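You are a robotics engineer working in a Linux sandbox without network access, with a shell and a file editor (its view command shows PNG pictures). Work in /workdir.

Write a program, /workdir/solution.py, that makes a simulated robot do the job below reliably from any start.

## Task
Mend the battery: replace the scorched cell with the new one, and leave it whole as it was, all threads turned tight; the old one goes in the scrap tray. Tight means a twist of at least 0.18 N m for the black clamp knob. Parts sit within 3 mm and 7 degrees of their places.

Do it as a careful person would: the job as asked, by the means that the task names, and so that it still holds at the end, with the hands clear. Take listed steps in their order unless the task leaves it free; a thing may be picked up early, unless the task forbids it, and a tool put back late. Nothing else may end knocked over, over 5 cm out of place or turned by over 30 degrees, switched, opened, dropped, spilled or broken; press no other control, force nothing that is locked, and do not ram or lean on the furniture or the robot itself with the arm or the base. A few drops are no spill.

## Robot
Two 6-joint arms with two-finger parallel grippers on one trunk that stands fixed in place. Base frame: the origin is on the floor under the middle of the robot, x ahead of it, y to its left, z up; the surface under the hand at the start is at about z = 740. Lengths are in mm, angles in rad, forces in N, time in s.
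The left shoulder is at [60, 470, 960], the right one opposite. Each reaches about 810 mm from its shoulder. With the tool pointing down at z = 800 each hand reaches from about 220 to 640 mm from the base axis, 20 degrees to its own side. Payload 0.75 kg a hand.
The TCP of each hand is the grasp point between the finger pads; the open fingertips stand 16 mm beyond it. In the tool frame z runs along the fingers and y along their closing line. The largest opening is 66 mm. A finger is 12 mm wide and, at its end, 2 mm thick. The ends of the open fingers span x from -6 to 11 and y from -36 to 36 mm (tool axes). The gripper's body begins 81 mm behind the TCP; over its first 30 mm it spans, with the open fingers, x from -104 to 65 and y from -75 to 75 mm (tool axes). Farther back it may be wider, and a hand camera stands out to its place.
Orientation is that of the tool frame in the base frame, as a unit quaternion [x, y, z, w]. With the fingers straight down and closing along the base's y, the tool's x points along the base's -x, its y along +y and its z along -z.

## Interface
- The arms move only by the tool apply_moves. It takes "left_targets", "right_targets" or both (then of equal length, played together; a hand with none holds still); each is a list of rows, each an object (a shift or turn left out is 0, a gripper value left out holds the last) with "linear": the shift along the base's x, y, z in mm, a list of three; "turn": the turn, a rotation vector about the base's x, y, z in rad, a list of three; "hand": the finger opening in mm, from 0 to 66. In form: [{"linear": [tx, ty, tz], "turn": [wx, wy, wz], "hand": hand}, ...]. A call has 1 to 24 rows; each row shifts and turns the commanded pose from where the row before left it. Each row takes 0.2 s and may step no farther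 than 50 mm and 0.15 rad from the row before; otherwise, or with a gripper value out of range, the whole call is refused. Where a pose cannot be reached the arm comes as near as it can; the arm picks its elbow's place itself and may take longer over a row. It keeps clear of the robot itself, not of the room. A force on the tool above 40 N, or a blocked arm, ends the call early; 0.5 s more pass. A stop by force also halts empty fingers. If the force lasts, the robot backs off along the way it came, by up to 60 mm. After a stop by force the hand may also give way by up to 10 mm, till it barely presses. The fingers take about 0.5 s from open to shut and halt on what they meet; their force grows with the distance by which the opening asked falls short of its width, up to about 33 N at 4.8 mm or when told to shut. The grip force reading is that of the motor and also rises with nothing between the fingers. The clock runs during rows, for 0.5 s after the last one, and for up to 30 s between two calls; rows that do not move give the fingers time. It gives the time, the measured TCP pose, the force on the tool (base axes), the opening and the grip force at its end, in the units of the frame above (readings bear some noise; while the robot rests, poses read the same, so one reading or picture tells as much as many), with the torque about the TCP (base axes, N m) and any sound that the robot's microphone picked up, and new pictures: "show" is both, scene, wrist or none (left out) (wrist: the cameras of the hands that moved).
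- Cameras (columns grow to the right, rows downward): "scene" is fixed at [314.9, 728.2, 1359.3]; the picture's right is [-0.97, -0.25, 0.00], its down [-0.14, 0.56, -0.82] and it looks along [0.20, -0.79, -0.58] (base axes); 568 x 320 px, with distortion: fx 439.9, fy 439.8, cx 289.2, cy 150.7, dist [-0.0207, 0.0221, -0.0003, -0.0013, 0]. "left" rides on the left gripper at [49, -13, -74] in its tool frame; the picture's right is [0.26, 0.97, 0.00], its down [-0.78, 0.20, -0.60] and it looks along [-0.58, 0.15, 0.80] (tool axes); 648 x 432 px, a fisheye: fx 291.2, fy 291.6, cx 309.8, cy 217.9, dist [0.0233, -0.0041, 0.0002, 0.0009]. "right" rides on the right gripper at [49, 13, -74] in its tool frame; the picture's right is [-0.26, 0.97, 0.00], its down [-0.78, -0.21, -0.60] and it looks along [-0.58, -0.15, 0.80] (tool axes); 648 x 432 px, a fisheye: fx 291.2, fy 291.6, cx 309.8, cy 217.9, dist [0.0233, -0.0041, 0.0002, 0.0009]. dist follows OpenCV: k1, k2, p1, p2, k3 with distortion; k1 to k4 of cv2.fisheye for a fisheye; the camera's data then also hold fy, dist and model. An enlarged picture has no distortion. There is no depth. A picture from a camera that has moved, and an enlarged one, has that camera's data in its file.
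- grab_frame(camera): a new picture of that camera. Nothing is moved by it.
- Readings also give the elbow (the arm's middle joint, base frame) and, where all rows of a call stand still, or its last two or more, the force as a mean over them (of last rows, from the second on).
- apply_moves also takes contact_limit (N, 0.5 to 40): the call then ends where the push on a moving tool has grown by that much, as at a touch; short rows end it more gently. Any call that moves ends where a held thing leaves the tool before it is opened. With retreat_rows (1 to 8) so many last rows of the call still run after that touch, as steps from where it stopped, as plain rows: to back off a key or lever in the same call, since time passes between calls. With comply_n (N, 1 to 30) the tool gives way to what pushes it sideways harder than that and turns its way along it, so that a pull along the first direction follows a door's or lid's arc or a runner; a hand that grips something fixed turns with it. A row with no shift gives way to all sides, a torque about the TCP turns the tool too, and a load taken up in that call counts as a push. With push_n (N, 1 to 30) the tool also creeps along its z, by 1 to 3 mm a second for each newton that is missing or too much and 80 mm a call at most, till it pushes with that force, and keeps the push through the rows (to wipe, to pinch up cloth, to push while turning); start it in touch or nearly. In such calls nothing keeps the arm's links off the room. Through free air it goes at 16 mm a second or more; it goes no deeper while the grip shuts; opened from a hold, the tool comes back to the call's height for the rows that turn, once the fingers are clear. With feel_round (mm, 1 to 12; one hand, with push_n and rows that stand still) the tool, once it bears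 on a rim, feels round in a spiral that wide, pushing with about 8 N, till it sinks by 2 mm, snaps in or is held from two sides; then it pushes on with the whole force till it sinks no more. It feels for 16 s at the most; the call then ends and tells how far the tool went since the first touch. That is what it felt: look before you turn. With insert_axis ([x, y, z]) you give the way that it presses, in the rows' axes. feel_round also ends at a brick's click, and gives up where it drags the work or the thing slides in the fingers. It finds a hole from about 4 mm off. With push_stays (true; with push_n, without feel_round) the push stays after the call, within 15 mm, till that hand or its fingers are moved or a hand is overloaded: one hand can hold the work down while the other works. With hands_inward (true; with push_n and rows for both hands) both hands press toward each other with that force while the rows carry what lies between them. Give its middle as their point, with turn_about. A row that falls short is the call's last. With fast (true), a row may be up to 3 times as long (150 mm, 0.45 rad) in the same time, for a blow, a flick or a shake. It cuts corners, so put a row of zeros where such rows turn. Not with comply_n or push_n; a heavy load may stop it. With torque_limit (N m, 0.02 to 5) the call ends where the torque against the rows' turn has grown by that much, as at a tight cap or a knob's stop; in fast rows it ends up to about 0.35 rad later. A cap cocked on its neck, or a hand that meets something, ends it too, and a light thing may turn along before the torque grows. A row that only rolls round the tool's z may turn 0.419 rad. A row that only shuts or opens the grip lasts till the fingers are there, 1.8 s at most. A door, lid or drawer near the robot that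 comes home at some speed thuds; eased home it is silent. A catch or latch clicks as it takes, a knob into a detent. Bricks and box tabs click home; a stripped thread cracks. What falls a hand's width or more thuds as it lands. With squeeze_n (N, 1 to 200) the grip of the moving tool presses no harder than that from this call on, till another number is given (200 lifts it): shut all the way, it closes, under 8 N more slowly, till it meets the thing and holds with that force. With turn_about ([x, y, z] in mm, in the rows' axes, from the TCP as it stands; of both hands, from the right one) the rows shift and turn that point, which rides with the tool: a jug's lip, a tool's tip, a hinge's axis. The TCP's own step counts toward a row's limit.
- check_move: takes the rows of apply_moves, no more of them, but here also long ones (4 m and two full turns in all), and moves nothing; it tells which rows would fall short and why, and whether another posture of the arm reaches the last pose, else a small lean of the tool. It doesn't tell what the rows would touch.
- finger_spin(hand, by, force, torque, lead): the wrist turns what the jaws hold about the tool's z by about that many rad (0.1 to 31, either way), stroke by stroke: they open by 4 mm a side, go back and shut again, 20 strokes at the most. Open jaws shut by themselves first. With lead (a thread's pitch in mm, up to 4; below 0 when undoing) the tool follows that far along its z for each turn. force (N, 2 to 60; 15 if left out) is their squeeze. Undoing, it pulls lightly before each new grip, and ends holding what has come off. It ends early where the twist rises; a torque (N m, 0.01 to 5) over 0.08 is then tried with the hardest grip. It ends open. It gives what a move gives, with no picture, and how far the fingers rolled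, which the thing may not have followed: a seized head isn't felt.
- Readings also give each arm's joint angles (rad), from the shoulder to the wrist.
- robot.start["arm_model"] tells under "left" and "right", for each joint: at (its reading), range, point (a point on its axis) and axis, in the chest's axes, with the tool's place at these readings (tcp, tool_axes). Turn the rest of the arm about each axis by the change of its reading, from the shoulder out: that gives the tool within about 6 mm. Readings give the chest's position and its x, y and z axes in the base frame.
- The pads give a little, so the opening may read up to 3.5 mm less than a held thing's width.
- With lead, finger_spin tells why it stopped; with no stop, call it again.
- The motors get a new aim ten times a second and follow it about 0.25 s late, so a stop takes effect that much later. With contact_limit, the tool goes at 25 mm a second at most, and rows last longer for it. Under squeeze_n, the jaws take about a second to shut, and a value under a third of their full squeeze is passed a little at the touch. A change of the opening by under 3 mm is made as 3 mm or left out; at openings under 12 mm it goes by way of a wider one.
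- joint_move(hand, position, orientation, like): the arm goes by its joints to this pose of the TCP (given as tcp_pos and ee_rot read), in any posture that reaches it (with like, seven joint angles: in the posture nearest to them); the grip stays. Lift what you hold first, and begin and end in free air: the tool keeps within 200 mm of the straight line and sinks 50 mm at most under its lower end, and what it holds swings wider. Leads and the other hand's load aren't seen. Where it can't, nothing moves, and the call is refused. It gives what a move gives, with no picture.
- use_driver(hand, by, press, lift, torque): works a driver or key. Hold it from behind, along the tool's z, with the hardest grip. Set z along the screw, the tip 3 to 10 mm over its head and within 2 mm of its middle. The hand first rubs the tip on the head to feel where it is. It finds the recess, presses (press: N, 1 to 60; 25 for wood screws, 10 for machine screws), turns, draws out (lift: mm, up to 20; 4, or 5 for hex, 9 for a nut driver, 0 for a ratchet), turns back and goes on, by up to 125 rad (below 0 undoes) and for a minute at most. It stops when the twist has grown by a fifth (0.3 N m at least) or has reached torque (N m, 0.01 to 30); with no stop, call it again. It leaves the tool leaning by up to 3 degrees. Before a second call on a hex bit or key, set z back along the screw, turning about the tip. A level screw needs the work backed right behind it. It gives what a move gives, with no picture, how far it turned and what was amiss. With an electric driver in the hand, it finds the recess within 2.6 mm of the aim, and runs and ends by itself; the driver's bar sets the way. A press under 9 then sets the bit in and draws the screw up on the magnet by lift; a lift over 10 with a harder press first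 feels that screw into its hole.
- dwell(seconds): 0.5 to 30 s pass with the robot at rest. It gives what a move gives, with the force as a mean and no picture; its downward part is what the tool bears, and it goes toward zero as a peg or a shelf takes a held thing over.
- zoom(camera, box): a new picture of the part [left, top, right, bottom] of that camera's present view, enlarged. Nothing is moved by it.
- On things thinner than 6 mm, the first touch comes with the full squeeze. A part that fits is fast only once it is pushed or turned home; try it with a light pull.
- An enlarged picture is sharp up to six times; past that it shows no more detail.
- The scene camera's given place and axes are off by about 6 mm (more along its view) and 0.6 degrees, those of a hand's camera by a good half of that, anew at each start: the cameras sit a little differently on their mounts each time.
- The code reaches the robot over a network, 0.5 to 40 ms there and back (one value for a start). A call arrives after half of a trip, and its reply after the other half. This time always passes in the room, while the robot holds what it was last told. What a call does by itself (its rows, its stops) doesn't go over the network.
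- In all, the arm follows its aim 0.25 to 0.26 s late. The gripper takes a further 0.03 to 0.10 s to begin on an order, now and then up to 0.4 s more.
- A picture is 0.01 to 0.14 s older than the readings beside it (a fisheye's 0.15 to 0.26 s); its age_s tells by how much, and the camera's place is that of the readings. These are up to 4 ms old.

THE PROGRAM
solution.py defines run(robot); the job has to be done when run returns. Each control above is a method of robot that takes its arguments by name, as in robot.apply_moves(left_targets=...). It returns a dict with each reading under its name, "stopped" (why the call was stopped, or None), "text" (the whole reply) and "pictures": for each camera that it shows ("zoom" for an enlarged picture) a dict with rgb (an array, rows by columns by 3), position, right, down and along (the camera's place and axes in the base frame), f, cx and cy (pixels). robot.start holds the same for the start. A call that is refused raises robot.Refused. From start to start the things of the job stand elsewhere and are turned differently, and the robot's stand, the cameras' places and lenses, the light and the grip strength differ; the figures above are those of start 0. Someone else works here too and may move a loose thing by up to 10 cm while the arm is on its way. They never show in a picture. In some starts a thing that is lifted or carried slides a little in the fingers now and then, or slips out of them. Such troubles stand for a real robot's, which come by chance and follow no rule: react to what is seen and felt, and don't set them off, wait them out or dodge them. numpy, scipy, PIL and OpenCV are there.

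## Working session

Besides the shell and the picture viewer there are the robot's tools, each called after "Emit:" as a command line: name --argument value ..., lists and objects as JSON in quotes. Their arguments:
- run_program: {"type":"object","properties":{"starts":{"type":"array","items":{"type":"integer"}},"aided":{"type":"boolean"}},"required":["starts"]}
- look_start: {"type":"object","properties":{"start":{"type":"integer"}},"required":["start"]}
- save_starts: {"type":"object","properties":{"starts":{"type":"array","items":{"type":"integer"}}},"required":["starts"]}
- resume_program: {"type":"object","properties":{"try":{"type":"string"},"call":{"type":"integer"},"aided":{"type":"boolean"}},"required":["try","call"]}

Start 0 reads:
t: 0.0
left_tcp_pos: [385.2, 292.6, 1025.7]
left_ee_rot: [0.001, 1.0, 0.004, -0.01]
left_wrist_force: [-0.2, 0.7, -0.7]
left_moment: [0.01, 0.0, -0.01]
left_width: 66.0
left_finger_force: 0.1
left_joint angles: [0.499, 0.056, 0.0, 1.618, 0.002, 1.489, 0.496]
left_elbow: [126.9, 433.9, 1255.9]
right_tcp_pos: [350.3, -30.3, 992.4]
right_ee_rot: [-0.004, 1.0, -0.011, -0.007]
right_wrist_force: [0.4, 0.5, 0.2]
right_moment: [0.01, -0.01, -0.03]
right_width: 66.0
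right_finger_force: 0.1
right_joint angles: [0.988, 0.674, 0.0, 0.78, 0.0, 1.712, 0.977]
right_elbow: [189.1, -275.0, 1156.9]
chest position: [0.2, 0.1, 960.1]
chest axes: [[1.0, 0.0, 0.0], [0.0, 1.0, 0.0], [0.0, 0.0, 1.0]]
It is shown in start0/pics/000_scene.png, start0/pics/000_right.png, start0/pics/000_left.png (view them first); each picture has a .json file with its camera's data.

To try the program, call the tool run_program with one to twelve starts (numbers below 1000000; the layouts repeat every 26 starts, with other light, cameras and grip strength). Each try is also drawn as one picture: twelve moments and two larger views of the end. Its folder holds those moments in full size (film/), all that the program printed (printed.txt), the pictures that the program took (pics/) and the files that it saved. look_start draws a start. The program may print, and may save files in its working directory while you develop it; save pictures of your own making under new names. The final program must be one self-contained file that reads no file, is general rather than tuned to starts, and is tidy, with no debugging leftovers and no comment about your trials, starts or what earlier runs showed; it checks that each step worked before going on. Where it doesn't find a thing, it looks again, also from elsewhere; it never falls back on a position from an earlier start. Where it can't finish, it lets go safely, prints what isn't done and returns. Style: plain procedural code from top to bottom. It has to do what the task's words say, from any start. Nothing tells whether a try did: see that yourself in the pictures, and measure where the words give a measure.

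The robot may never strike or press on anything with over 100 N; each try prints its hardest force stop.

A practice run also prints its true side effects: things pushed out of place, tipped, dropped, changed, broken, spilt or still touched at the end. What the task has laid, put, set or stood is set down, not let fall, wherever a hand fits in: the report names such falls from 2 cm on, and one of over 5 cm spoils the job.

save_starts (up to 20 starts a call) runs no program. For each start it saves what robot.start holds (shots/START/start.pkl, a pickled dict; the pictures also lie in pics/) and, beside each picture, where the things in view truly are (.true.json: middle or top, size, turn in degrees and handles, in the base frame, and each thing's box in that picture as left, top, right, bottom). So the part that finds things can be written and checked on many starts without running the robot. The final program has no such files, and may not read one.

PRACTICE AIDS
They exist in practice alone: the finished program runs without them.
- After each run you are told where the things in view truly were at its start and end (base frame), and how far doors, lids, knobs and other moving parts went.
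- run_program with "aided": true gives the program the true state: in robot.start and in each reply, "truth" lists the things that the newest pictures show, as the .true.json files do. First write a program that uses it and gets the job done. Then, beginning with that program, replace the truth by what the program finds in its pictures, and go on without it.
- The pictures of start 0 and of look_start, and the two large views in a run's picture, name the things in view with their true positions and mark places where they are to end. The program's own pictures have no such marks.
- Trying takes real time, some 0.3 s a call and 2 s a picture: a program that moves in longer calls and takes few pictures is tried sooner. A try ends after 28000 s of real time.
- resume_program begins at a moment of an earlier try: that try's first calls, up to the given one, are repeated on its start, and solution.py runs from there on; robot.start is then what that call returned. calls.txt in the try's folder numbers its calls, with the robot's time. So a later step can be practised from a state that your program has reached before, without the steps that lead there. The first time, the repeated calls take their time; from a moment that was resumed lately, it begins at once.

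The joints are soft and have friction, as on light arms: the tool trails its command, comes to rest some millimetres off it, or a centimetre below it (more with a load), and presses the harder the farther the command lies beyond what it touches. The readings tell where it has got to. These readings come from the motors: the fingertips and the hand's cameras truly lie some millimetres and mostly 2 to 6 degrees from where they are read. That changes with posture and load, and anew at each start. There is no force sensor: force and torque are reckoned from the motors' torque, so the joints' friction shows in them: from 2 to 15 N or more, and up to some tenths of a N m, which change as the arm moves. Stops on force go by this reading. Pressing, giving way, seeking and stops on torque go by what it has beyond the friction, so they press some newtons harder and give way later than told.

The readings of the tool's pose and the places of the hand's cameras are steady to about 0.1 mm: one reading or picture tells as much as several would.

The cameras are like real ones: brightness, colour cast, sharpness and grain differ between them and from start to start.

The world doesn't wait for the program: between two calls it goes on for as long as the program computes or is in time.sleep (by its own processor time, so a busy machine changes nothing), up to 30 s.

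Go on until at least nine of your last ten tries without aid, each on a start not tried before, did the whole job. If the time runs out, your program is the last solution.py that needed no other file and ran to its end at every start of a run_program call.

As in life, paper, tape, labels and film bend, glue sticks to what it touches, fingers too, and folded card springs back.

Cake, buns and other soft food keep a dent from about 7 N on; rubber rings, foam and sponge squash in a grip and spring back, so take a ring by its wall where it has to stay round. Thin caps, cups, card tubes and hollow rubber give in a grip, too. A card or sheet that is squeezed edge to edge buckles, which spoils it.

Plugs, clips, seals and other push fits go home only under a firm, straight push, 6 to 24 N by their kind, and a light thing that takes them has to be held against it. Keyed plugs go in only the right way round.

```bash
cd /workdir; ls -laR . | head -50; cat start0/pics/*.json; nproc; free -g; python3 -c "import cv2, scipy, numpy; print(cv2.__version__, scipy.__version__, numpy.__version__)"
```

```text
.:
total 16
drwxr-xr-x  4 agent agent 4096 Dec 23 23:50 .
drwxr-xr-x 22 root  root  4096 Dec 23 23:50 ..
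drwxr-xr-x  2 agent agent 4096 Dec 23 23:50 pics
drwxr-xr-x  3 agent agent 4096 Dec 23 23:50 start0

./pics:
total 8
drwxr-xr-x 2 agent agent 4096 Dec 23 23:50 .
drwxr-xr-x 4 agent agent 4096 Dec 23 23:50 ..

./start0:
total 12
drwxr-xr-x 3 agent agent 4096 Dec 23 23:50 .
drwxr-xr-x 4 agent agent 4096 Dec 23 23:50 ..
drwxr-xr-x 2 agent agent 4096 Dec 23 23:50 pics

./start0/pics:
total 1028
drwxr-xr-x 2 agent agent   4096 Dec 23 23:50 .
drwxr-xr-x 3 agent agent   4096 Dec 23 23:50 ..
-rw-r--r-- 1 agent agent    269 Jan  1  1970 000_left.json
-rw-r--r-- 1 agent agent 330671 Jan  1  1970 000_left.png
-rw-r--r-- 1 agent agent    272 Jan  1  1970 000_right.json
-rw-r--r-- 1 agent agent 406868 Jan  1  1970 000_right.png
-rw-r--r-- 1 agent agent    277 Jan  1  1970 000_scene.json
-rw-r--r-- 1 agent agent 287450 Jan  1  1970 000_scene.png
{"position": [338.3, 279.9, 1100.4], "right": [-0.253, 0.9674, 0.0134], "down": [0.7867, 0.1976, 0.5848], "along": [0.5631, 0.1584, -0.8111], "f": 291.2, "cx": 309.8, "cy": 217.9, "fy": 291.6, "dist": [0.0233, -0.0041, 0.0002, 0.0009], "model": "fisheye", "age_s": 0.2}{"position": [302.3, -16.4, 1067.0], "right": [0.2484, 0.9684, -0.023], "down": [0.7846, -0.1871, 0.5911], "along": [0.5681, -0.1648, -0.8063], "f": 291.2, "cx": 309.8, "cy": 217.9, "fy": 291.6, "dist": [0.0233, -0.0041, 0.0002, 0.0009], "model": "fisheye", "age_s": 0.17}{"position": [314.9, 728.2, 1359.3], "right": [-0.9686, -0.2488, 0.0], "down": [-0.1435, 0.5586, -0.8169], "along": [0.2032, -0.7912, -0.5767], "f": 439.9, "cx": 289.2, "cy": 150.7, "fy": 439.8, "dist": [-0.0207, 0.0221, -0.0003, -0.0013, 0], "model": "radial", "age_s": 0.098}2
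               total        used        free      shared  buff/cache   available
Mem:               3           0           3           0           0           3
Swap:              0           0           0
4.12.0 1.16.1 2.3.5
```

View /workdir/start0/pics/000_scene.png

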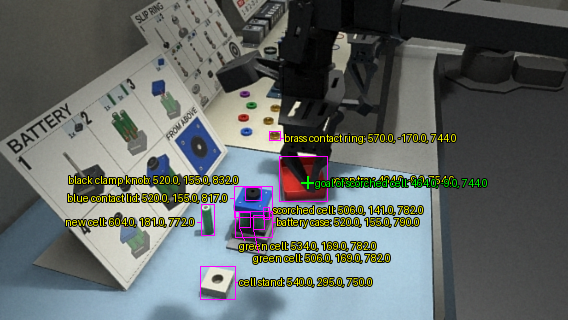

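View /workdir/start0/pics/000_right.png

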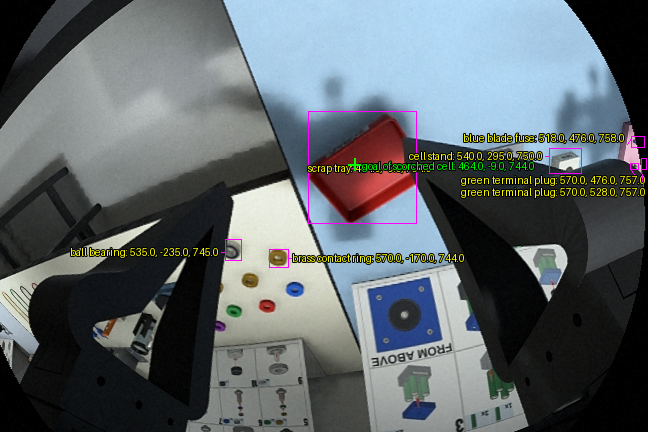

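View /workdir/start0/pics/000_left.png

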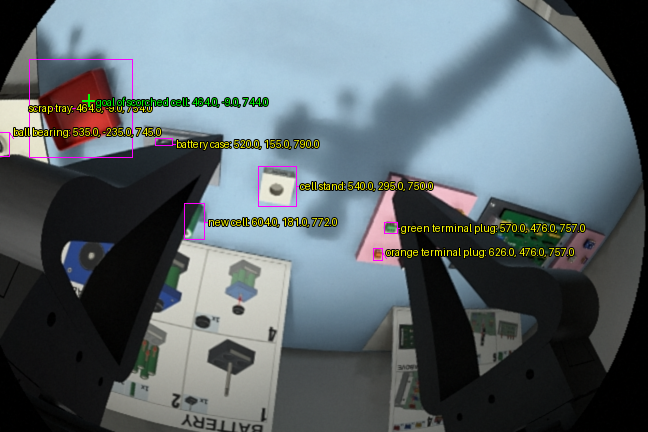

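Emit:
save_starts --starts '[0,1,2,3,4,5,6,7,8,9,10,11,12,13,14,15]'

```text
shots/0: start.pkl, pics/000_scene.true.json, pics/000_right.true.json, pics/000_left.true.json
shots/1: start.pkl, pics/000_scene.true.json, pics/000_right.true.json, pics/000_left.true.json
shots/2: start.pkl, pics/000_scene.true.json, pics/000_right.true.json, pics/000_left.true.json
shots/3: start.pkl, pics/000_scene.true.json, pics/000_right.true.json, pics/000_left.true.json
shots/4: start.pkl, pics/000_scene.true.json, pics/000_right.true.json, pics/000_left.true.json
shots/5: start.pkl, pics/000_scene.true.json, pics/000_right.true.json, pics/000_left.true.json
shots/6: start.pkl, pics/000_scene.true.json, pics/000_right.true.json, pics/000_left.true.json
shots/7: start.pkl, pics/000_scene.true.json, pics/000_right.true.json, pics/000_left.true.json
shots/8: start.pkl, pics/000_scene.true.json, pics/000_right.true.json, pics/000_left.true.json
shots/9: start.pkl, pics/000_scene.true.json, pics/000_right.true.json, pics/000_left.true.json
shots/10: start.pkl, pics/000_scene.true.json, pics/000_right.true.json, pics/000_left.true.json
shots/11: start.pkl, pics/000_scene.true.json, pics/000_right.true.json, pics/000_left.true.json
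shots/12: start.pkl, pics/000_scene.true.json, pics/000_right.true.json, pics/000_left.true.json
shots/13: start.pkl, pics/000_scene.true.json, pics/000_right.true.json, pics/000_left.true.json
shots/14: start.pkl, pics/000_scene.true.json, pics/000_right.true.json, pics/000_left.true.json
shots/15: start.pkl, pics/000_scene.true.json, pics/000_right.true.json, pics/000_left.true.json
```

Emit:
save_starts --starts '[16,17,18,19,20,21,22,23,24,25,26,27]'

```text
shots/16: start.pkl, pics/000_scene.true.json, pics/000_right.true.json, pics/000_left.true.json
shots/17: start.pkl, pics/000_scene.true.json, pics/000_right.true.json, pics/000_left.true.json
shots/18: start.pkl, pics/000_scene.true.json, pics/000_right.true.json, pics/000_left.true.json
shots/19: start.pkl, pics/000_scene.true.json, pics/000_right.true.json, pics/000_left.true.json
shots/20: start.pkl, pics/000_scene.true.json, pics/000_right.true.json, pics/000_left.true.json
shots/21: start.pkl, pics/000_scene.true.json, pics/000_right.true.json, pics/000_left.true.json
shots/22: start.pkl, pics/000_scene.true.json, pics/000_right.true.json, pics/000_left.true.json
shots/23: start.pkl, pics/000_scene.true.json, pics/000_right.true.json, pics/000_left.true.json
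shots/24: start.pkl, pics/000_scene.true.json, pics/000_right.true.json, pics/000_left.true.json
shots/25: start.pkl, pics/000_scene.true.json, pics/000_right.true.json, pics/000_left.true.json
shots/26: start.pkl, pics/000_scene.true.json, pics/000_right.true.json, pics/000_left.true.json
shots/27: start.pkl, pics/000_scene.true.json, pics/000_right.true.json, pics/000_left.true.json
```

```bash
cd /workdir; ls shots/0 shots/0/pics; cat shots/0/pics/000_scene.true.json; echo; python3 -c "
import pickle
d=pickle.load(open('shots/0/start.pkl','rb'))
for k,v in d.items():
    if k=='pictures':
        for c,p in v.items(): print(c,{a:(b if a!='rgb' else b.shape) for a,b in p.items()})
    else: print(k,v)
"
```

```text
shots/0:
pics
start.pkl

shots/0/pics:
000_left.json
000_left.png
000_left.true.json
000_right.json
000_right.png
000_right.true.json
000_scene.json
000_scene.png
000_scene.true.json
{"time_s": 0.0, "things": [{"name": "green cell", "centre": [534.0, 169.0, 782.0], "size": [18.0, 18.0, 65.0], "yaw": -90.0, "tilt": 0, "foot_top_z": [750.0, 815.0], "box": [239, 212, 250, 227]}, {"name": "green cell", "centre": [506.0, 169.0, 782.0], "size": [18.0, 18.0, 65.0], "yaw": -90.0, "tilt": 0, "foot_top_z": [750.0, 815.0], "box": [253, 215, 264, 229]}, {"name": "new cell", "centre": [604.0, 181.0, 772.0], "size": [18.0, 18.0, 65.0], "yaw": 6.0, "tilt": 0, "foot_top_z": [740.0, 805.0], "box": [201, 204, 214, 235]}, {"name": "blue contact lid", "centre": [520.0, 155.0, 817.0], "size": [56.0, 56.0, 14.0], "yaw": -90.0, "tilt": 0, "foot_top_z": [810.0, 824.0], "box": [234, 186, 272, 217]}, {"name": "black clamp knob", "centre": [520.0, 155.0, 832.0], "size": [28.0, 28.0, 16.0], "yaw": -90.0, "tilt": 0, "foot_top_z": [824.0, 840.0], "box": [245, 187, 261, 200]}, {"name":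 "scorched cell", "centre": [506.0, 141.0, 782.0], "size": [18.0, 18.0, 65.0], "yaw": -90.0, "tilt": 0, "foot_top_z": [750.0, 815.0], "box": [263, 207, 269, 219]}, {"name": "scrap", "top": [464.0, -9.0, 744.0], "size": [114.0, 84.0], "yaw": -70.0}, {"name": "scrap tray", "centre": [464.0, -9.0, 754.0], "size": [120.0, 90.0, 28.0], "yaw": -70.0, "tilt": 0, "foot_top_z": [740.0, 768.0], "box": [279, 156, 327, 201]}, {"name": "cell stand", "centre": [540.0, 295.0, 750.0], "size": [44.0, 44.0, 20.0], "yaw": -90.0, "tilt": 0, "foot_top_z": [740.0, 760.0], "box": [200, 266, 235, 299]}, {"name": "battery case", "centre": [520.0, 155.0, 790.0], "size": [56.0, 56.0, 89.0], "yaw": -90.0, "tilt": 0, "foot_top_z": [746.0, 835.0], "box": [235, 211, 272, 237]}, {"name": "blue blade fuse", "centre": [518.0, 476.0, 758.0], "size": [19.0, 5.0, 19.0], "yaw": -90.0, "tilt": 0, "foot_top_z": [748.0, 767.0]}, {"name": "brass contact ring", "centre": [570.0, -170.0, 744.0], "size": [28.0, 28.0, 9.0], "yaw": -90.0, "tilt": 0, "foot_top_z": [740.0, 749.0], "box": [269, 131, 280, 140]}, {"name": "ball bearing", "centre": [535.0, -235.0, 745.0], "size": [32.0, 32.0, 10.0], "yaw": -90.0, "tilt": 0, "foot_top_z": [740.0, 750.0]}, {"name": "green terminal plug", "centre": [570.0, 476.0, 757.0], "size": [15.0, 12.0, 20.0], "yaw": -90.0, "tilt": 0, "foot_top_z": [747.0, 767.0]}, {"name": "green terminal plug", "centre": [570.0, 528.0, 757.0], "size": [15.0, 12.0, 20.0], "yaw": 90.0, "tilt": 0, "foot_top_z": [747.0, 767.0]}, {"name": "orange terminal plug", "centre": [626.0, 476.0, 757.0], "size": [10.0, 12.0, 20.0], "yaw": -90.0, "tilt": 0, "foot_top_z": [747.0, 767.0]}]}
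stopped None
text t: 0.0
left_tcp_pos: [385.2, 292.6, 1025.7]
left_ee_rot: [0.001, 1.0, 0.004, -0.01]
left_wrist_force: [-0.2, 0.7, -0.7]
left_moment: [0.01, 0.0, -0.01]
left_width: 66.0
left_finger_force: 0.1
left_joint angles: [0.499, 0.056, 0.0, 1.618, 0.002, 1.489, 0.496]
left_elbow: [126.9, 433.9, 1255.9]
right_tcp_pos: [350.3, -30.3, 992.4]
right_ee_rot: [-0.004, 1.0, -0.011, -0.007]
right_wrist_force: [0.4, 0.5, 0.2]
right_moment: [0.01, -0.01, -0.03]
right_width: 66.0
right_finger_force: 0.1
right_joint angles: [0.988, 0.674, 0.0, 0.78, 0.0, 1.712, 0.977]
right_elbow: [189.1, -275.0, 1156.9]
chest position: [0.2, 0.1, 960.1]
chest axes: [[1.0, 0.0, 0.0], [0.0, 1.0, 0.0], [0.0, 0.0, 1.0]]
t 0.0
left_tcp_pos [385.2, 292.6, 1025.7]
left_ee_rot [0.001, 1.0, 0.004, -0.01]
left_wrist_force [-0.2, 0.7, -0.7]
left_moment [0.01, 0.0, -0.01]
left_width 66.0
left_finger_force 0.1
left_joint angles [0.499, 0.056, 0.0, 1.618, 0.002, 1.489, 0.496]
left_elbow [126.9, 433.9, 1255.9]
right_tcp_pos [350.3, -30.3, 992.4]
right_ee_rot [-0.004, 1.0, -0.011, -0.007]
right_wrist_force [0.4, 0.5, 0.2]
right_moment [0.01, -0.01, -0.03]
right_width 66.0
right_finger_force 0.1
right_joint angles [0.988, 0.674, 0.0, 0.78, 0.0, 1.712, 0.977]
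right_elbow [189.1, -275.0, 1156.9]
chest position [0.2, 0.1, 960.1]
chest axes [[1.0, 0.0, 0.0], [0.0, 1.0, 0.0], [0.0, 0.0, 1.0]]
scene {'position': array([ 314.9,  728.2, 1359.3]), 'right': array([-0.9686, -0.2488,  0.    ]), 'down': array([-0.1435,  0.5586, -0.8169]), 'along': array([ 0.2032, -0.7912, -0.5767]), 'f': 439.9, 'cx': 289.2, 'cy': 150.7, 'fy': 439.8, 'dist': array([-0.0207,  0.0221, -0.0003, -0.0013,  0.    ]), 'model': 'radial', 'age_s': 0.098, 'rgb': (320, 568, 3)}
right {'position': array([ 302.3,  -16.4, 1067. ]), 'right': array([ 0.2484,  0.9684, -0.023 ]), 'down': array([ 0.7846, -0.1871,  0.5911]), 'along': array([ 0.5681, -0.1648, -0.8063]), 'f': 291.2, 'cx': 309.8, 'cy': 217.9, 'fy': 291.6, 'dist': array([ 0.0233, -0.0041,  0.0002,  0.0009]), 'model': 'fisheye', 'age_s': 0.17, 'rgb': (432, 648, 3)}
left {'position': array([ 338.3,  279.9, 1100.4]), 'right': array([-0.253 ,  0.9674,  0.0134]), 'down': array([0.7867, 0.1976, 0.5848]), 'along': array([ 0.5631,  0.1584, -0.8111]), 'f': 291.2, 'cx': 309.8, 'cy': 217.9, 'fy': 291.6, 'dist': array([ 0.0233, -0.0041,  0.0002,  0.0009]), 'model': 'fisheye', 'age_s': 0.2, 'rgb': (432, 648, 3)}
arm_model {'left': {'at': [0.49916, 0.05585, 0.0, 1.61757, 0.00122, 1.48929, 0.49602], 'range': [[-3.05433, 3.05433], [-1.81514, 1.22173], [0.0, 0.0], [0.03491, 3.10669], [-3.05433, 3.05433], [-1.8326, 2.19911], [-3.05433, 3.05433]], 'point': [[60.0, 470.0, -48.0], [60.0, 470.0, 0.0], [60.0, 470.0, 0.0], [126.9, 433.5, 296.2], [301.6, 338.3, 275.7], [388.9, 290.7, 265.5], [386.9, 291.6, 160.8]], 'axis': [[0.0, 0.0, -1.0], [0.4787, 0.878, 0.0], [0.0, 0.0, 0.0], [0.4787, 0.878, 0.0], [-0.8734, 0.4762, 0.1024], [0.4786, 0.8781, -0.0012], [0.0191, -0.009, 0.9998]], 'slides': [False, False, False, False, False, False, False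], 'tcp': [385.2, 292.5, 65.8], 'tool_axes': [[-0.9998, 0.0022, 0.0183], [0.0024, 1.0, 0.009], [-0.0183, 0.009, -0.9998]]}, 'right': {'at': [0.98751, 0.67457, 0.0, 0.77929, 0.00017, 1.71252, 0.97808], 'range': [[-3.05433, 3.05433], [-1.81514, 1.22173], [0.0, 0.0], [0.03491, 3.10669], [-3.05433, 3.05433], [-1.8326, 2.19911], [-3.05433, 3.05433]], 'point': [[60.0, -470.0, -48.1], [60.0, -470.0, 0.0], [60.0, -470.0, 0.0], [188.8, -274.8, 197.1], [298.2, -109.0, 220.5], [352.9, -26.1, 232.1], [351.5, -28.3, 127.4]], 'axis': [[0.0, 0.0, 1.0], [-0.8346, 0.5508, 0.0], [0.0, 0.0, 0.0], [-0.8346, 0.5508, 0.0], [0.547, 0.8289, 0.1167], [-0.8347, 0.5508, 0.0002], [-0.0139, -0.0206, -0.9997]], 'slides': [False, False, False, False, False, False, False], 'tcp': [350.2, -30.2, 32.4], 'tool_axes': [[-0.9999, -0.0084, 0.0132], [-0.0087, 0.9998, -0.0205], [-0.0131, -0.0206, -0.9997]]}}
```

```bash
cd /workdir; cat > tr.py <<'E'
import json,glob,pickle,sys
def things(s):
    out={}
    for f in glob.glob(f'/workdir/shots/{s}/pics/*.true.json'):
        for t in json.load(open(f))['things']:
            out[(t['name'],tuple(t.get('centre',t.get('top'))))]=t
    return list(out.values())
if __name__=='__main__':
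  for s in range(28):
    T=things(s)
    d=pickle.load(open(f'shots/{s}/start.pkl','rb'))
    print(s,'L',d['left_tcp_pos'],'R',d['right_tcp_pos'],'cam',d['pictures']['scene']['position'],'chest',d['chest position'])
    for n in ['battery case','scorched cell','new cell','cell stand','scrap tray']:
        print('   ',n[:7],[(t['centre'],t['yaw'],t['tilt']) for t in T if t['name']==n],end='')
    print()
E
python3 tr.py | sed 's/\.0//g'
```

```text
0 L [385.2, 292.6, 1025.7] R [350.3, -30.3, 992.4] cam [ 314.9  728.2 1359.3] chest [0.2, 0.1, 960.1]
    battery [([520, 155, 790], -90, 0)]    scorche [([506, 141, 782], -90, 0)]    new cel [([604, 181, 772], 6, 0)]    cell st [([540, 295, 750], -90, 0)]    scrap t [([464, -9, 754], -70, 0)]
1 L [314.1, 163, 1074.6] R [339.6, -92, 1002.3] cam [  53.4  634.9 1294.8] chest [-0.1, 0.1, 960.1]
    battery [([470, 55, 790], -90, 0)]    scorche [([456, 41, 782], -90, 0)]    new cel [([426, 220, 772], -28, 0)]    cell st [([490, 195, 750], -90, 0)]    scrap t [([396, -99, 754], -107, 0)]
2 L [297.2, 193.9, 1084.8] R [284.7, -41, 1037.6] cam [ 237.2  747.4 1425.1] chest [-0.1, 0.1, 960.1]
    battery [([470, 105, 790], -90, 0)]    scorche [([456, 91, 782], -90, 0)]    new cel [([380, 131, 772], 32, 0)]    cell st [([490, 245, 750], -90, 0)]    scrap t [([352, -44, 754], 67, 0)]
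3 L [314.1, 163.2, 1081.8] R [344.2, -72, 1008.9] cam [ 148.4  653.7 1316.3] chest [0.1, 0, 960]
    battery [([470, 105, 790], -90, 0)]    scorche [([456, 91, 782], -90, 0)]    new cel [([311, 48, 772], -125, 0)]    cell st [([490, 245, 750], -90, 0)]    scrap t [([448, -64, 754], -96, 0)]
4 L [399.9, 278.9, 1065.9] R [285.1, -39.2, 1035.1] cam [ 128.9 -302.6 1527.4] chest [0.1, 0.2, 960]
    battery [([520, 105, 790], -90, 0)]    scorche [([506, 91, 782], -90, 0)]    new cel [([430, 109, 772], 162, 0)]    cell st [([540, 245, 750], -90, 0)]    scrap t [([413, -2, 754], -111, 0)]
5 L [347.6, 57.8, 958.8] R [407.5, -321.9, 1011.7] cam [ 128.  -466.  1565.2] chest [0, 0.2, 960]
    battery [([470, -95, 790], -90, 0)]    scorche [([456, -109, 782], -90, 0)]    new cel [([397, 61, 772], -177, 0)]    cell st [([490, 45, 750], -90, 0)]    scrap t []
6 L [391.2, 272.8, 999] R [279, -74.2, 1084.8] cam [ 172.7   83.1 1651. ] chest [-0, 0.1, 960]
    battery [([470, 105, 790], -90, 0)]    scorche [([456, 91, 782], -90, 0)]    new cel [([545, 260, 772], -169, 0)]    cell st [([490, 245, 750], -90, 0)]    scrap t []
7 L [305.6, 179.8, 1085.7] R [333.5, -114.2, 1003.2] cam [ 435.8 -496.1 1526.6] chest [-0, 0.1, 960.1]
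    battery [([470, 55, 790], -90, 0)]    scorche [([456, 41, 782], -90, 0)]    new cel [([349, 148, 772], 72, 0)]    cell st [([490, 195, 750], -90, 0)]    scrap t [([317, -2, 754], 1, 0)]
8 L [409.9, 313.1, 1005.8] R [341.8, -85.4, 987.1] cam [ 345.1 -473.  1417.6] chest [-0.1, -0, 959.9]
    battery [([520, 105, 790], -90, 0)]    scorche [([506, 91, 782], -90, 0)]    new cel [([445, 203, 772], 36, 0)]    cell st [([540, 245, 750], -90, 0)]    scrap t []
9 L [436.2, 278.8, 986.9] R [346.1, -62.3, 959.1] cam [ 193.2 -539.3 1320.4] chest [-0, -0, 960]
    battery [([520, 105, 790], -90, 0)]    scorche [([506, 91, 782], -90, 0)]    new cel [([629, 153, 772], 155, 0)]    cell st [([540, 245, 750], -90, 0)]    scrap t [([590, -62, 754], -70, 0)]
10 L [357.1, 276, 989.7] R [284.5, -47, 1045.2] cam [ 240.1 -439.3 1408.7] chest [0.1, -0.2, 960.2]
    battery [([520, 155, 790], -90, 0)]    scorche [([506, 141, 782], -90, 0)]    new cel [([476, 319, 772], -42, 0)]    cell st [([540, 295, 750], -90, 0)]    scrap t [([479, 17, 754], -116, 0)]
11 L [399.2, 313.7, 1045.6] R [345, -67.4, 989.1] cam [ 128.4  677.5 1330.2] chest [0, 0.2, 959.9]
    battery [([470, 105, 790], -90, 0)]    scorche [([456, 91, 782], -90, 0)]    new cel [([409, 226, 772], -126, 0)]    cell st [([490, 245, 750], -90, 0)]    scrap t [([550, -40, 754], -81, 0)]
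12 L [302.8, 184.7, 1071.8] R [279.2, -73, 1039.2] cam [   9.1  733.6 1756.8] chest [-0.1, -0, 959.9]
    battery [([520, 105, 790], -90, 0)]    scorche [([506, 91, 782], -90, 0)]    new cel [([373, 207, 772], 96, 0)]    cell st [([540, 245, 750], -90, 0)]    scrap t [([458, -40, 754], -94, 0)]
13 L [366.9, 264.6, 1000.2] R [334.7, -111.7, 1035.1] cam [ 187.1 -526.5 1293.5] chest [-0, 0.1, 960.2]
    battery [([470, 105, 790], -90, 0)]    scorche [([456, 91, 782], -90, 0)]    new cel [([543, 49, 772], -64, 0)]    cell st [([490, 245, 750], -90, 0)]    scrap t [([473, -54, 754], -70, 0)]
14 L [371.6, 190.6, 1016.5] R [334, -113.4, 1025.9] cam [ 277.  -548.1 1370. ] chest [-0.1, 0.2, 960]
    battery [([470, 55, 790], -90, 0)]    scorche [([456, 41, 782], -90, 0)]    new cel [([579, 0, 772], -39, 0)]    cell st [([490, 195, 750], -90, 0)]    scrap t [([532, -107, 754], -75, 0)]
15 L [370.1, 193.3, 981.9] R [274.6, -89.9, 1052.1] cam [ 258.7 -512.4 1406. ] chest [-0.1, 0, 960]
    battery [([470, 55, 790], -90, 0)]    scorche [([456, 41, 782], -90, 0)]    new cel [([361, 237, 772], 125, 0)]    cell st [([490, 195, 750], -90, 0)]    scrap t []
16 L [378, 248.3, 1003.4] R [344.7, -73.6, 1023] cam [ 134.5  823.5 1194.8] chest [0, 0, 960.1]
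    battery [([470, 105, 790], -90, 0)]    scorche [([456, 91, 782], -90, 0)]    new cel [([360, 19, 772], -148, 0)]    cell st [([490, 245, 750], -90, 0)]    scrap t [([467, -46, 754], -94, 0)]
17 L [309, 173.6, 1090] R [396, -128.3, 959.3] cam [  -9.5  565.5 1772.4] chest [-0, -0.1, 960.1]
    battery [([470, 105, 790], -90, 0)]    scorche [([456, 91, 782], -90, 0)]    new cel [([408, 189, 772], -63, 0)]    cell st []    scrap t [([455, -49, 754], -112, 0)]
18 L [354.3, 222.3, 1009.8] R [346.1, -63.3, 997.6] cam [ 215.6  685.  1324.1] chest [-0.1, -0, 960]
    battery [([470, 105, 790], -90, 0)]    scorche [([456, 91, 782], -90, 0)]    new cel [([366, 118, 772], -159, 0)]    cell st [([490, 245, 750], -90, 0)]    scrap t [([446, -55, 754], -151, 0)]
19 L [393.2, 312.4, 999.2] R [340.6, -89.9, 1008.5] cam [ 288.6 -425.7 1475.2] chest [-0.1, 0.1, 960]
    battery []    scorche [([456, 91, 782], -90, 0)]    new cel [([556, 172, 772], 143, 0)]    cell st [([490, 245, 750], -90, 0)]    scrap t [([407, -61, 754], -84, 0)]
20 L [383.3, 238.9, 1050.5] R [342.9, -78.2, 1023.4] cam [-170.8  503.1 1836.1] chest [0.1, -0, 960]
    battery [([470, 105, 790], -90, 0)]    scorche [([456, 91, 782], -90, 0)]    new cel [([414, 4, 772], -174, 0)]    cell st [([490, 245, 750], -90, 0)]    scrap t [([347, 117, 754], 69, 0)]
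21 L [348.5, 231.1, 1020.1] R [345.7, -66.9, 1022.8] cam [ 124.4  699.8 1345.7] chest [0.1, 0.1, 959.9]
    battery [([520, 155, 790], -90, 0)]    scorche [([506, 141, 782], -90, 0)]    new cel [([606, 150, 772], 74, 0)]    cell st [([540, 295, 750], -90, 0)]    scrap t [([474, -7, 754], -94, 0)]
22 L [354.3, 222.3, 1070.9] R [280.1, -69.9, 1047.9] cam [ 155.  750. 1140.] chest [-0.1, 0, 960.2]
    battery [([470, 55, 790], -90, 0)]    scorche [([456, 41, 782], -90, 0)]    new cel [([403, 191, 772], -157, 0)]    cell st [([490, 195, 750], -90, 0)]    scrap t [([442, -115, 754], -85, 0)]
23 L [342.5, 240.1, 1034.7] R [350, -29.8, 958.5] cam [   8.3  944.4 1549.4] chest [0.2, -0, 960]
    battery [([520, 155, 790], -90, 0)]    scorche [([506, 141, 782], -90, 0)]    new cel [([440, 401, 772], -148, 0)]    cell st [([540, 295, 750], -90, 0)]    scrap t [([520, 6, 754], -88, 0)]
24 L [405.8, 343.1, 1064.1] R [347.2, -54.7, 959.1] cam [ 173.8  729.4 1351.6] chest [0.2, 0.1, 960.1]
    battery [([520, 155, 790], -90, 0)]    scorche [([506, 141, 782], -90, 0)]    new cel [([577, 240, 772], 154, 0)]    cell st [([540, 295, 750], -90, 0)]    scrap t [([540, 3, 754], -74, 0)]
25 L [344.1, 325.9, 1042.5] R [344.3, -69.6, 1013.5] cam [ 213.   734.1 1427.8] chest [-0.2, 0, 959.9]
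    battery [([520, 155, 790], -90, 0)]    scorche [([506, 141, 782], -90, 0)]    new cel [([632, 98, 772], 22, 0)]    cell st [([540, 295, 750], -90, 0)]    scrap t [([400, 144, 754], -121, 0)]
26 L [368.9, 331.2, 1032] R [347.1, -57, 959] cam [ 123.7 -165.7 1545.3] chest [-0.2, 0.1, 960.2]
    battery [([520, 155, 790], -90, 0)]    scorche [([506, 141, 782], -90, 0)]    new cel [([603, 181, 772], 6, 0)]    cell st [([540, 295, 750], -90, 0)]    scrap t [([464, -9, 754], -70, 0)]
27 L [427, 276.7, 1006] R [264.8, -115.1, 1074.6] cam [ 121.7 -570.7 1284.4] chest [-0, 0, 960.1]
    battery []    scorche [([456, 41, 782], -90, 0)]    new cel [([426, 220, 772], -28, 0)]    cell st [([490, 195, 750], -90, 0)]    scrap t []
```

```bash
cd /workdir; python3 -c "
from PIL import Image
W=Image.new('RGB',(568*3,320*3))
for i,s in enumerate(range(1,10)):
    W.paste(Image.open(f'shots/{s}/pics/000_scene.png'),(568*(i%3),320*(i//3)))
W.save('pics/m1.png')
"
```

```text
(no output)
```

View /workdir/pics/m1.png

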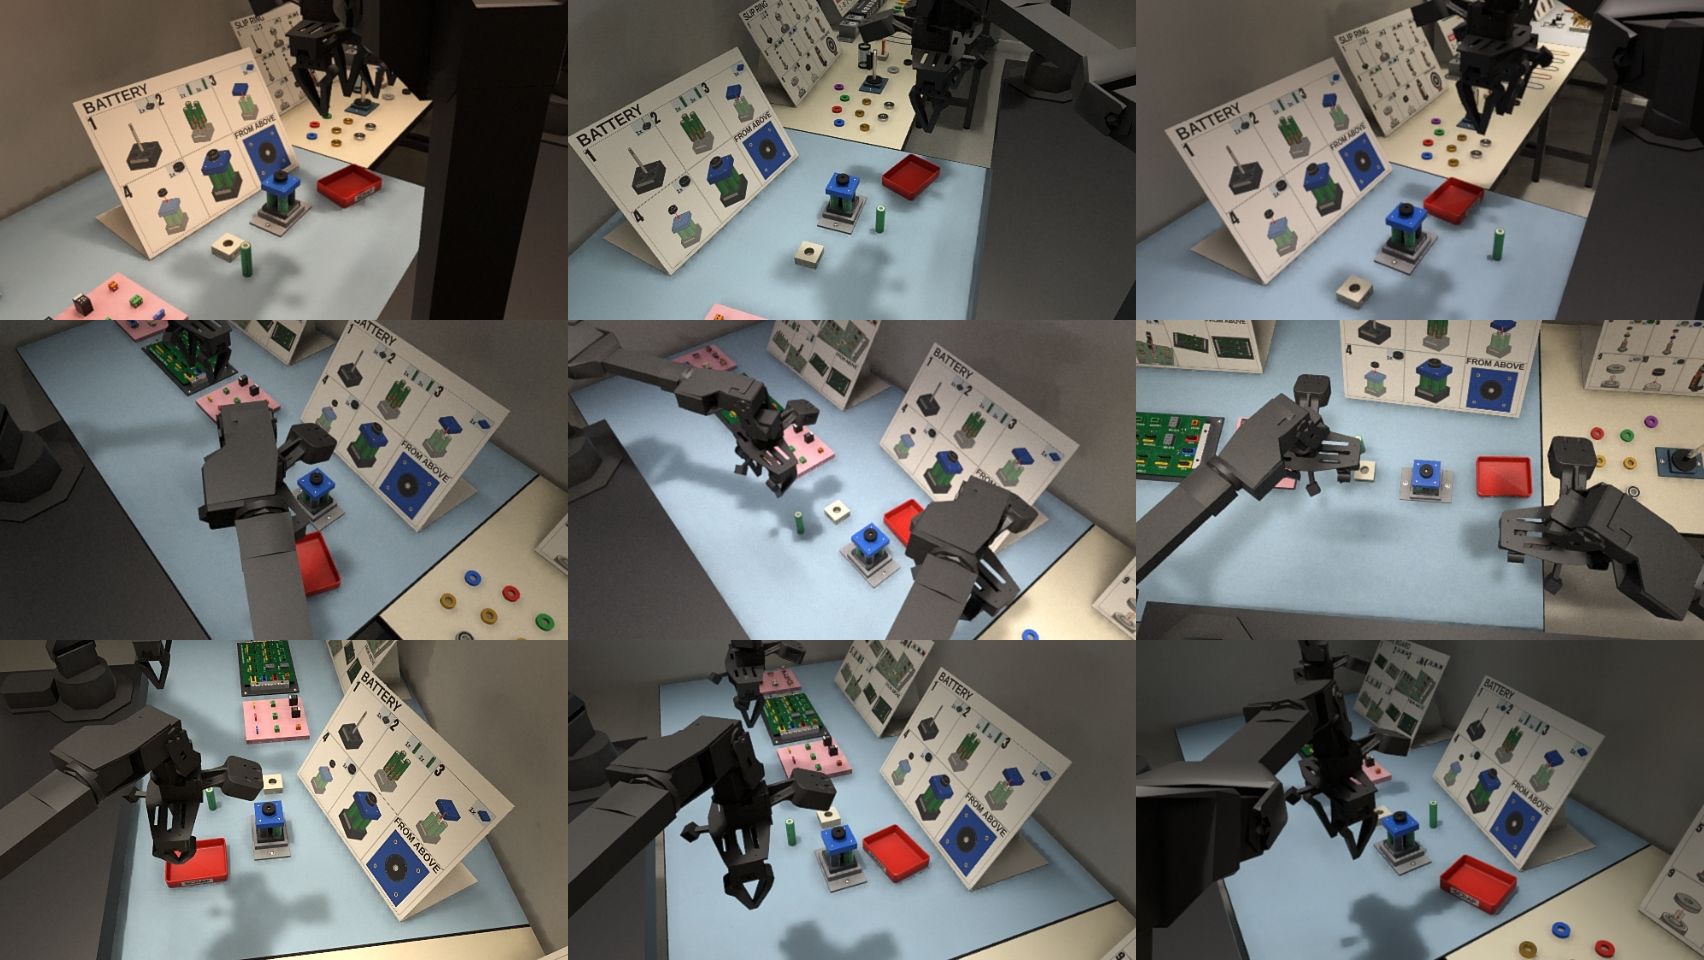

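```bash
cd /workdir; cat > solution.py <<'E'
import numpy as np
from PIL import Image
from scipy.spatial.transform import Rotation as Rot
def run(robot):
    r=robot.zoom(camera='scene',box=[0,40,240,280])
    print({k:v for k,v in r.items() if k!='pictures'})
    print({k:(v if k!='rgb' else v.shape) for k,v in r['pictures']['zoom'].items()})
    r=robot.zoom(camera='scene',box=[70,70,170,170])
    r=robot.zoom(camera='scene',box=[130,50,230,150])
    r=robot.zoom(camera='scene',box=[240,160,330,240])
    r=robot.apply_moves(left_targets=[{'linear':[25,-20,-20]}]*5,show='wrist')
    print(r['text'])
    r=robot.zoom(camera='left',box=[200,230,450,430])
    r=robot.zoom(camera='left',box=[240,100,400,240])
    print({k:(v if k!='rgb' else v.shape) for k,v in r['pictures']['zoom'].items()})
E
```

```text
(no output)
```

Emit:
run_program --starts '[2]' --aided true

```text
start 2: the program ran to its end; ended at 2 s after 7 calls; force stops 0; side effects: none; picture: runs/003_start2/film.png
truly, at the start (base frame, mm): green cell middle [484.0, 119.0, 782.0], turned -90.0 degrees; green cell middle [456.0, 119.0, 782.0], turned -90.0 degrees; new cell middle [380.0, 131.0, 772.0], turned 32.0 degrees; blue contact lid middle [470.0, 105.0, 817.0], turned -90.0 degrees; black clamp knob middle [470.0, 105.0, 832.0], turned -90.0 degrees; scorched cell middle [456.0, 91.0, 782.0], turned -90.0 degrees; scrap top [352.0, -44.0, 744.0], turned 67.0 degrees; scrap tray middle [352.0, -44.0, 754.0], turned 67.0 degrees; battery case middle [470.0, 105.0, 790.0], turned -90.0 degrees; cell stand middle [490.0, 245.0, 750.0], turned -90.0 degrees; brass contact ring middle [520.0, -220.0, 744.0], turned -90.0 degrees; ball bearing middle [485.0, -285.0,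 745.0], turned -90.0 degrees; blue blade fuse middle [468.0, 426.0, 758.0], turned -90.0 degrees
truly, at the end (base frame, mm): green cell middle [484.0, 119.0, 782.0], turned -90.0 degrees; green cell middle [456.0, 119.0, 782.0], turned -90.0 degrees; new cell middle [380.0, 131.0, 772.0], turned 32.0 degrees; blue contact lid middle [470.0, 105.0, 817.0], turned -90.0 degrees; black clamp knob middle [470.0, 105.0, 832.0], turned -90.0 degrees; scorched cell middle [456.0, 91.0, 782.0], turned -90.0 degrees; scrap top [352.0, -44.0, 744.0], turned 67.0 degrees; battery case middle [470.0, 105.0, 790.0], turned -90.0 degrees; scrap tray middle [352.0, -44.0, 754.0], turned 67.0 degrees; cell stand middle [490.0, 245.0, 750.0], turned -90.0 degrees; leaflet middle [773.0, 144.0, 873.0], turned -100.0 degrees; blue blade fuse middle [468.0, 426.0, 758.0], turned -90.0 degrees; brass contact ring middle [520.0, -220.0, 744.0], turned -90.0 degrees; green terminal plug middle [520.0, 426.0, 757.0], turned -90.0 degrees; blue spacer middle [595.0, -220.0, 744.0], turned -90.0 degrees; ball bearing middle [485.0, -285.0, 745.0], turned -90.0 degrees
824.0]}, {'name': 'black clamp knob', 'centre': [470.0, 105.0, 832.0], 'size': [28.0, 28.0, 16.0], 'yaw': -90.0, 'tilt': 0, 'foot_top_z': [824.0, 840.0]}, {'name': 'scorched cell', 'centre': [456.0, 91.0, 782.0], 'size': [18.0, 18.0, 65.0], 'yaw': -90.0, 'tilt': 0, 'foot_top_z': [750.0, 815.0]}, {'name': 'scrap', 'top': [352.0, -44.0, 744.0], 'size': [114.0, 84.0], 'yaw': 67.0}, {'name': 'scrap tray', 'centre': [352.0, -44.0, 754.0], 'size': [120.0, 90.0, 28.0], 'yaw': 67.0, 'tilt': 0, 'foot_top_z': [740.0, 768.0]}, {'name': 'battery case', 'centre': [470.0, 105.0, 790.0], 'size': [56.0, 56.0, 89.0], 'yaw': -90.0, 'tilt': 0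, 'foot_top_z': [746.0, 835.0]}, {'name': 'cell stand', 'centre': [490.0, 245.0, 750.0], 'size': [44.0, 44.0, 20.0], 'yaw': -90.0, 'tilt': 0, 'foot_top_z': [740.0, 760.0]}, {'name': 'brass contact ring', 'centre': [520.0, -220.0, 744.0], 'size': [28.0, 28.0, 9.0], 'yaw': -90.0, 'tilt': 0, 'foot_top_z': [740.0, 749.0]}, {'name': 'ball bearing', 'centre': [485.0, -285.0, 745.0], 'size': [32.0, 32.0, 10.0], 'yaw': -90.0, 'tilt': 0, 'foot_top_z': [740.0, 750.0]}, {'name': 'blue blade fuse', 'centre': [468.0, 426.0, 758.0], 'size': [19.0, 5.0, 19.0], 'yaw': -90.0, 'tilt': 0, 'foot_top_z': [748.0, 767.0]}]}
{'position': array([ 237.2,  747.4, 1425.1]), 'right': array([-0.955 , -0.2965,  0.    ]), 'down': array([-0.1786,  0.5752, -0.7983]), 'along': array([ 0.2367, -0.7624, -0.6023]), 'f': 583.0, 'cx': 404.0, 'cy': 147.0, 'age_s': 0.06, 'rgb': (319, 568, 3)}
t: 1.6
left_tcp_pos: [416.9, 94.0, 980.2]
left_ee_rot: [0.002, 1.0, 0.011, -0.01]
left_wrist_force: [-7.6, 7.6, -2.8]
left_moment: [-0.06, 0.01, 0.06]
left_width: 66.0
left_finger_force: 0.0
left_joint angles: [0.812, 0.628, 0.0, 0.902, 0.0, 1.641, 0.808]
left_elbow: [215.1, 306.9, 1167.8]
right_tcp_pos: [284.7, -41.1, 1037.6]
right_ee_rot: [-0.004, 1.0, -0.009, -0.006]
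right_wrist_force: [0.2, 0.7, -0.2]
right_moment: [0.05, -0.04, 0.0]
right_width: 66.0
right_finger_force: 0.1
right_joint angles: [1.087, 0.478, 0.0, 0.965, 0.002, 1.721, 1.079]
right_elbow: [149.1, -301.0, 1199.1]
left joints allow a turn about the tool's z of: [3.84, -2.269]
chest position: [-0.1, 0.1, 960.1]
chest axes: [[1.0, 0.0, 0.0], [0.0, 1.0, 0.0], [0.0, 0.0, 1.0]]
{'position': array([ 369.5,   80.1, 1054.8]), 'right': array([-0.2515,  0.9676,  0.0247]), 'down': array([0.7869, 0.1896, 0.5872]), 'along': array([ 0.5635,  0.1671, -0.8091]), 'f': 1089.7, 'cx': 280.2, 'cy': 521.0, 'age_s': 0.229, 'rgb': (648, 648, 3)}
```

```bash
cd /workdir; ls -R runs/003_start2; cat runs/003_start2/calls.txt; grep -o "{'name': 'leaflet[^}]*}" runs/003_start2/printed.txt; grep -ho '{"name": "leaflet[^}]*}' shots/*/pics/*.true.json | sort | uniq | head -40
```

```text
runs/003_start2:
calls.txt
film
film.png
pics
printed.txt
solution.py

runs/003_start2/film:
00_0s.png
01_0s.png
02_0s.png
03_0s.png
04_0s.png
05_0s.png
06_2s.png
07_2s.png
08_2s.png
09_2s.png
10_2s.png
11_2s.png

runs/003_start2/pics:
000_left.json
000_left.png
000_right.json
000_right.png
000_scene.json
000_scene.png
001_zoom.json
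001_zoom.png
002_zoom.json
002_zoom.png
003_zoom.json
003_zoom.png
004_zoom.json
004_zoom.png
005_left.json
005_left.png
006_zoom.json
006_zoom.png
007_zoom.json
007_zoom.png
1 0.1 s zoom
2 0.1 s zoom
3 0.1 s zoom
4 0.1 s zoom
5 1.6 s apply_moves
6 1.6 s zoom
7 1.6 s zoom
{"name": "leaflet", "centre": [661.0, 72.0, 873.0], "size": [420.0, 193.0, 265.0], "yaw": -97.0, "tilt": 0, "foot_top_z": [740.0, 1005.0], "box": [332, 213, 605, 449]}
{"name": "leaflet", "centre": [661.0, 72.0, 873.0], "size": [420.0, 193.0, 265.0], "yaw": -97.0, "tilt": 0, "foot_top_z": [740.0, 1005.0], "box": [50, 201, 343, 419]}
{"name": "leaflet", "centre": [661.0, 72.0, 873.0], "size": [420.0, 193.0, 265.0], "yaw": -97.0, "tilt": 0, "foot_top_z": [740.0, 1005.0], "box": [72, 47, 299, 261]}
```

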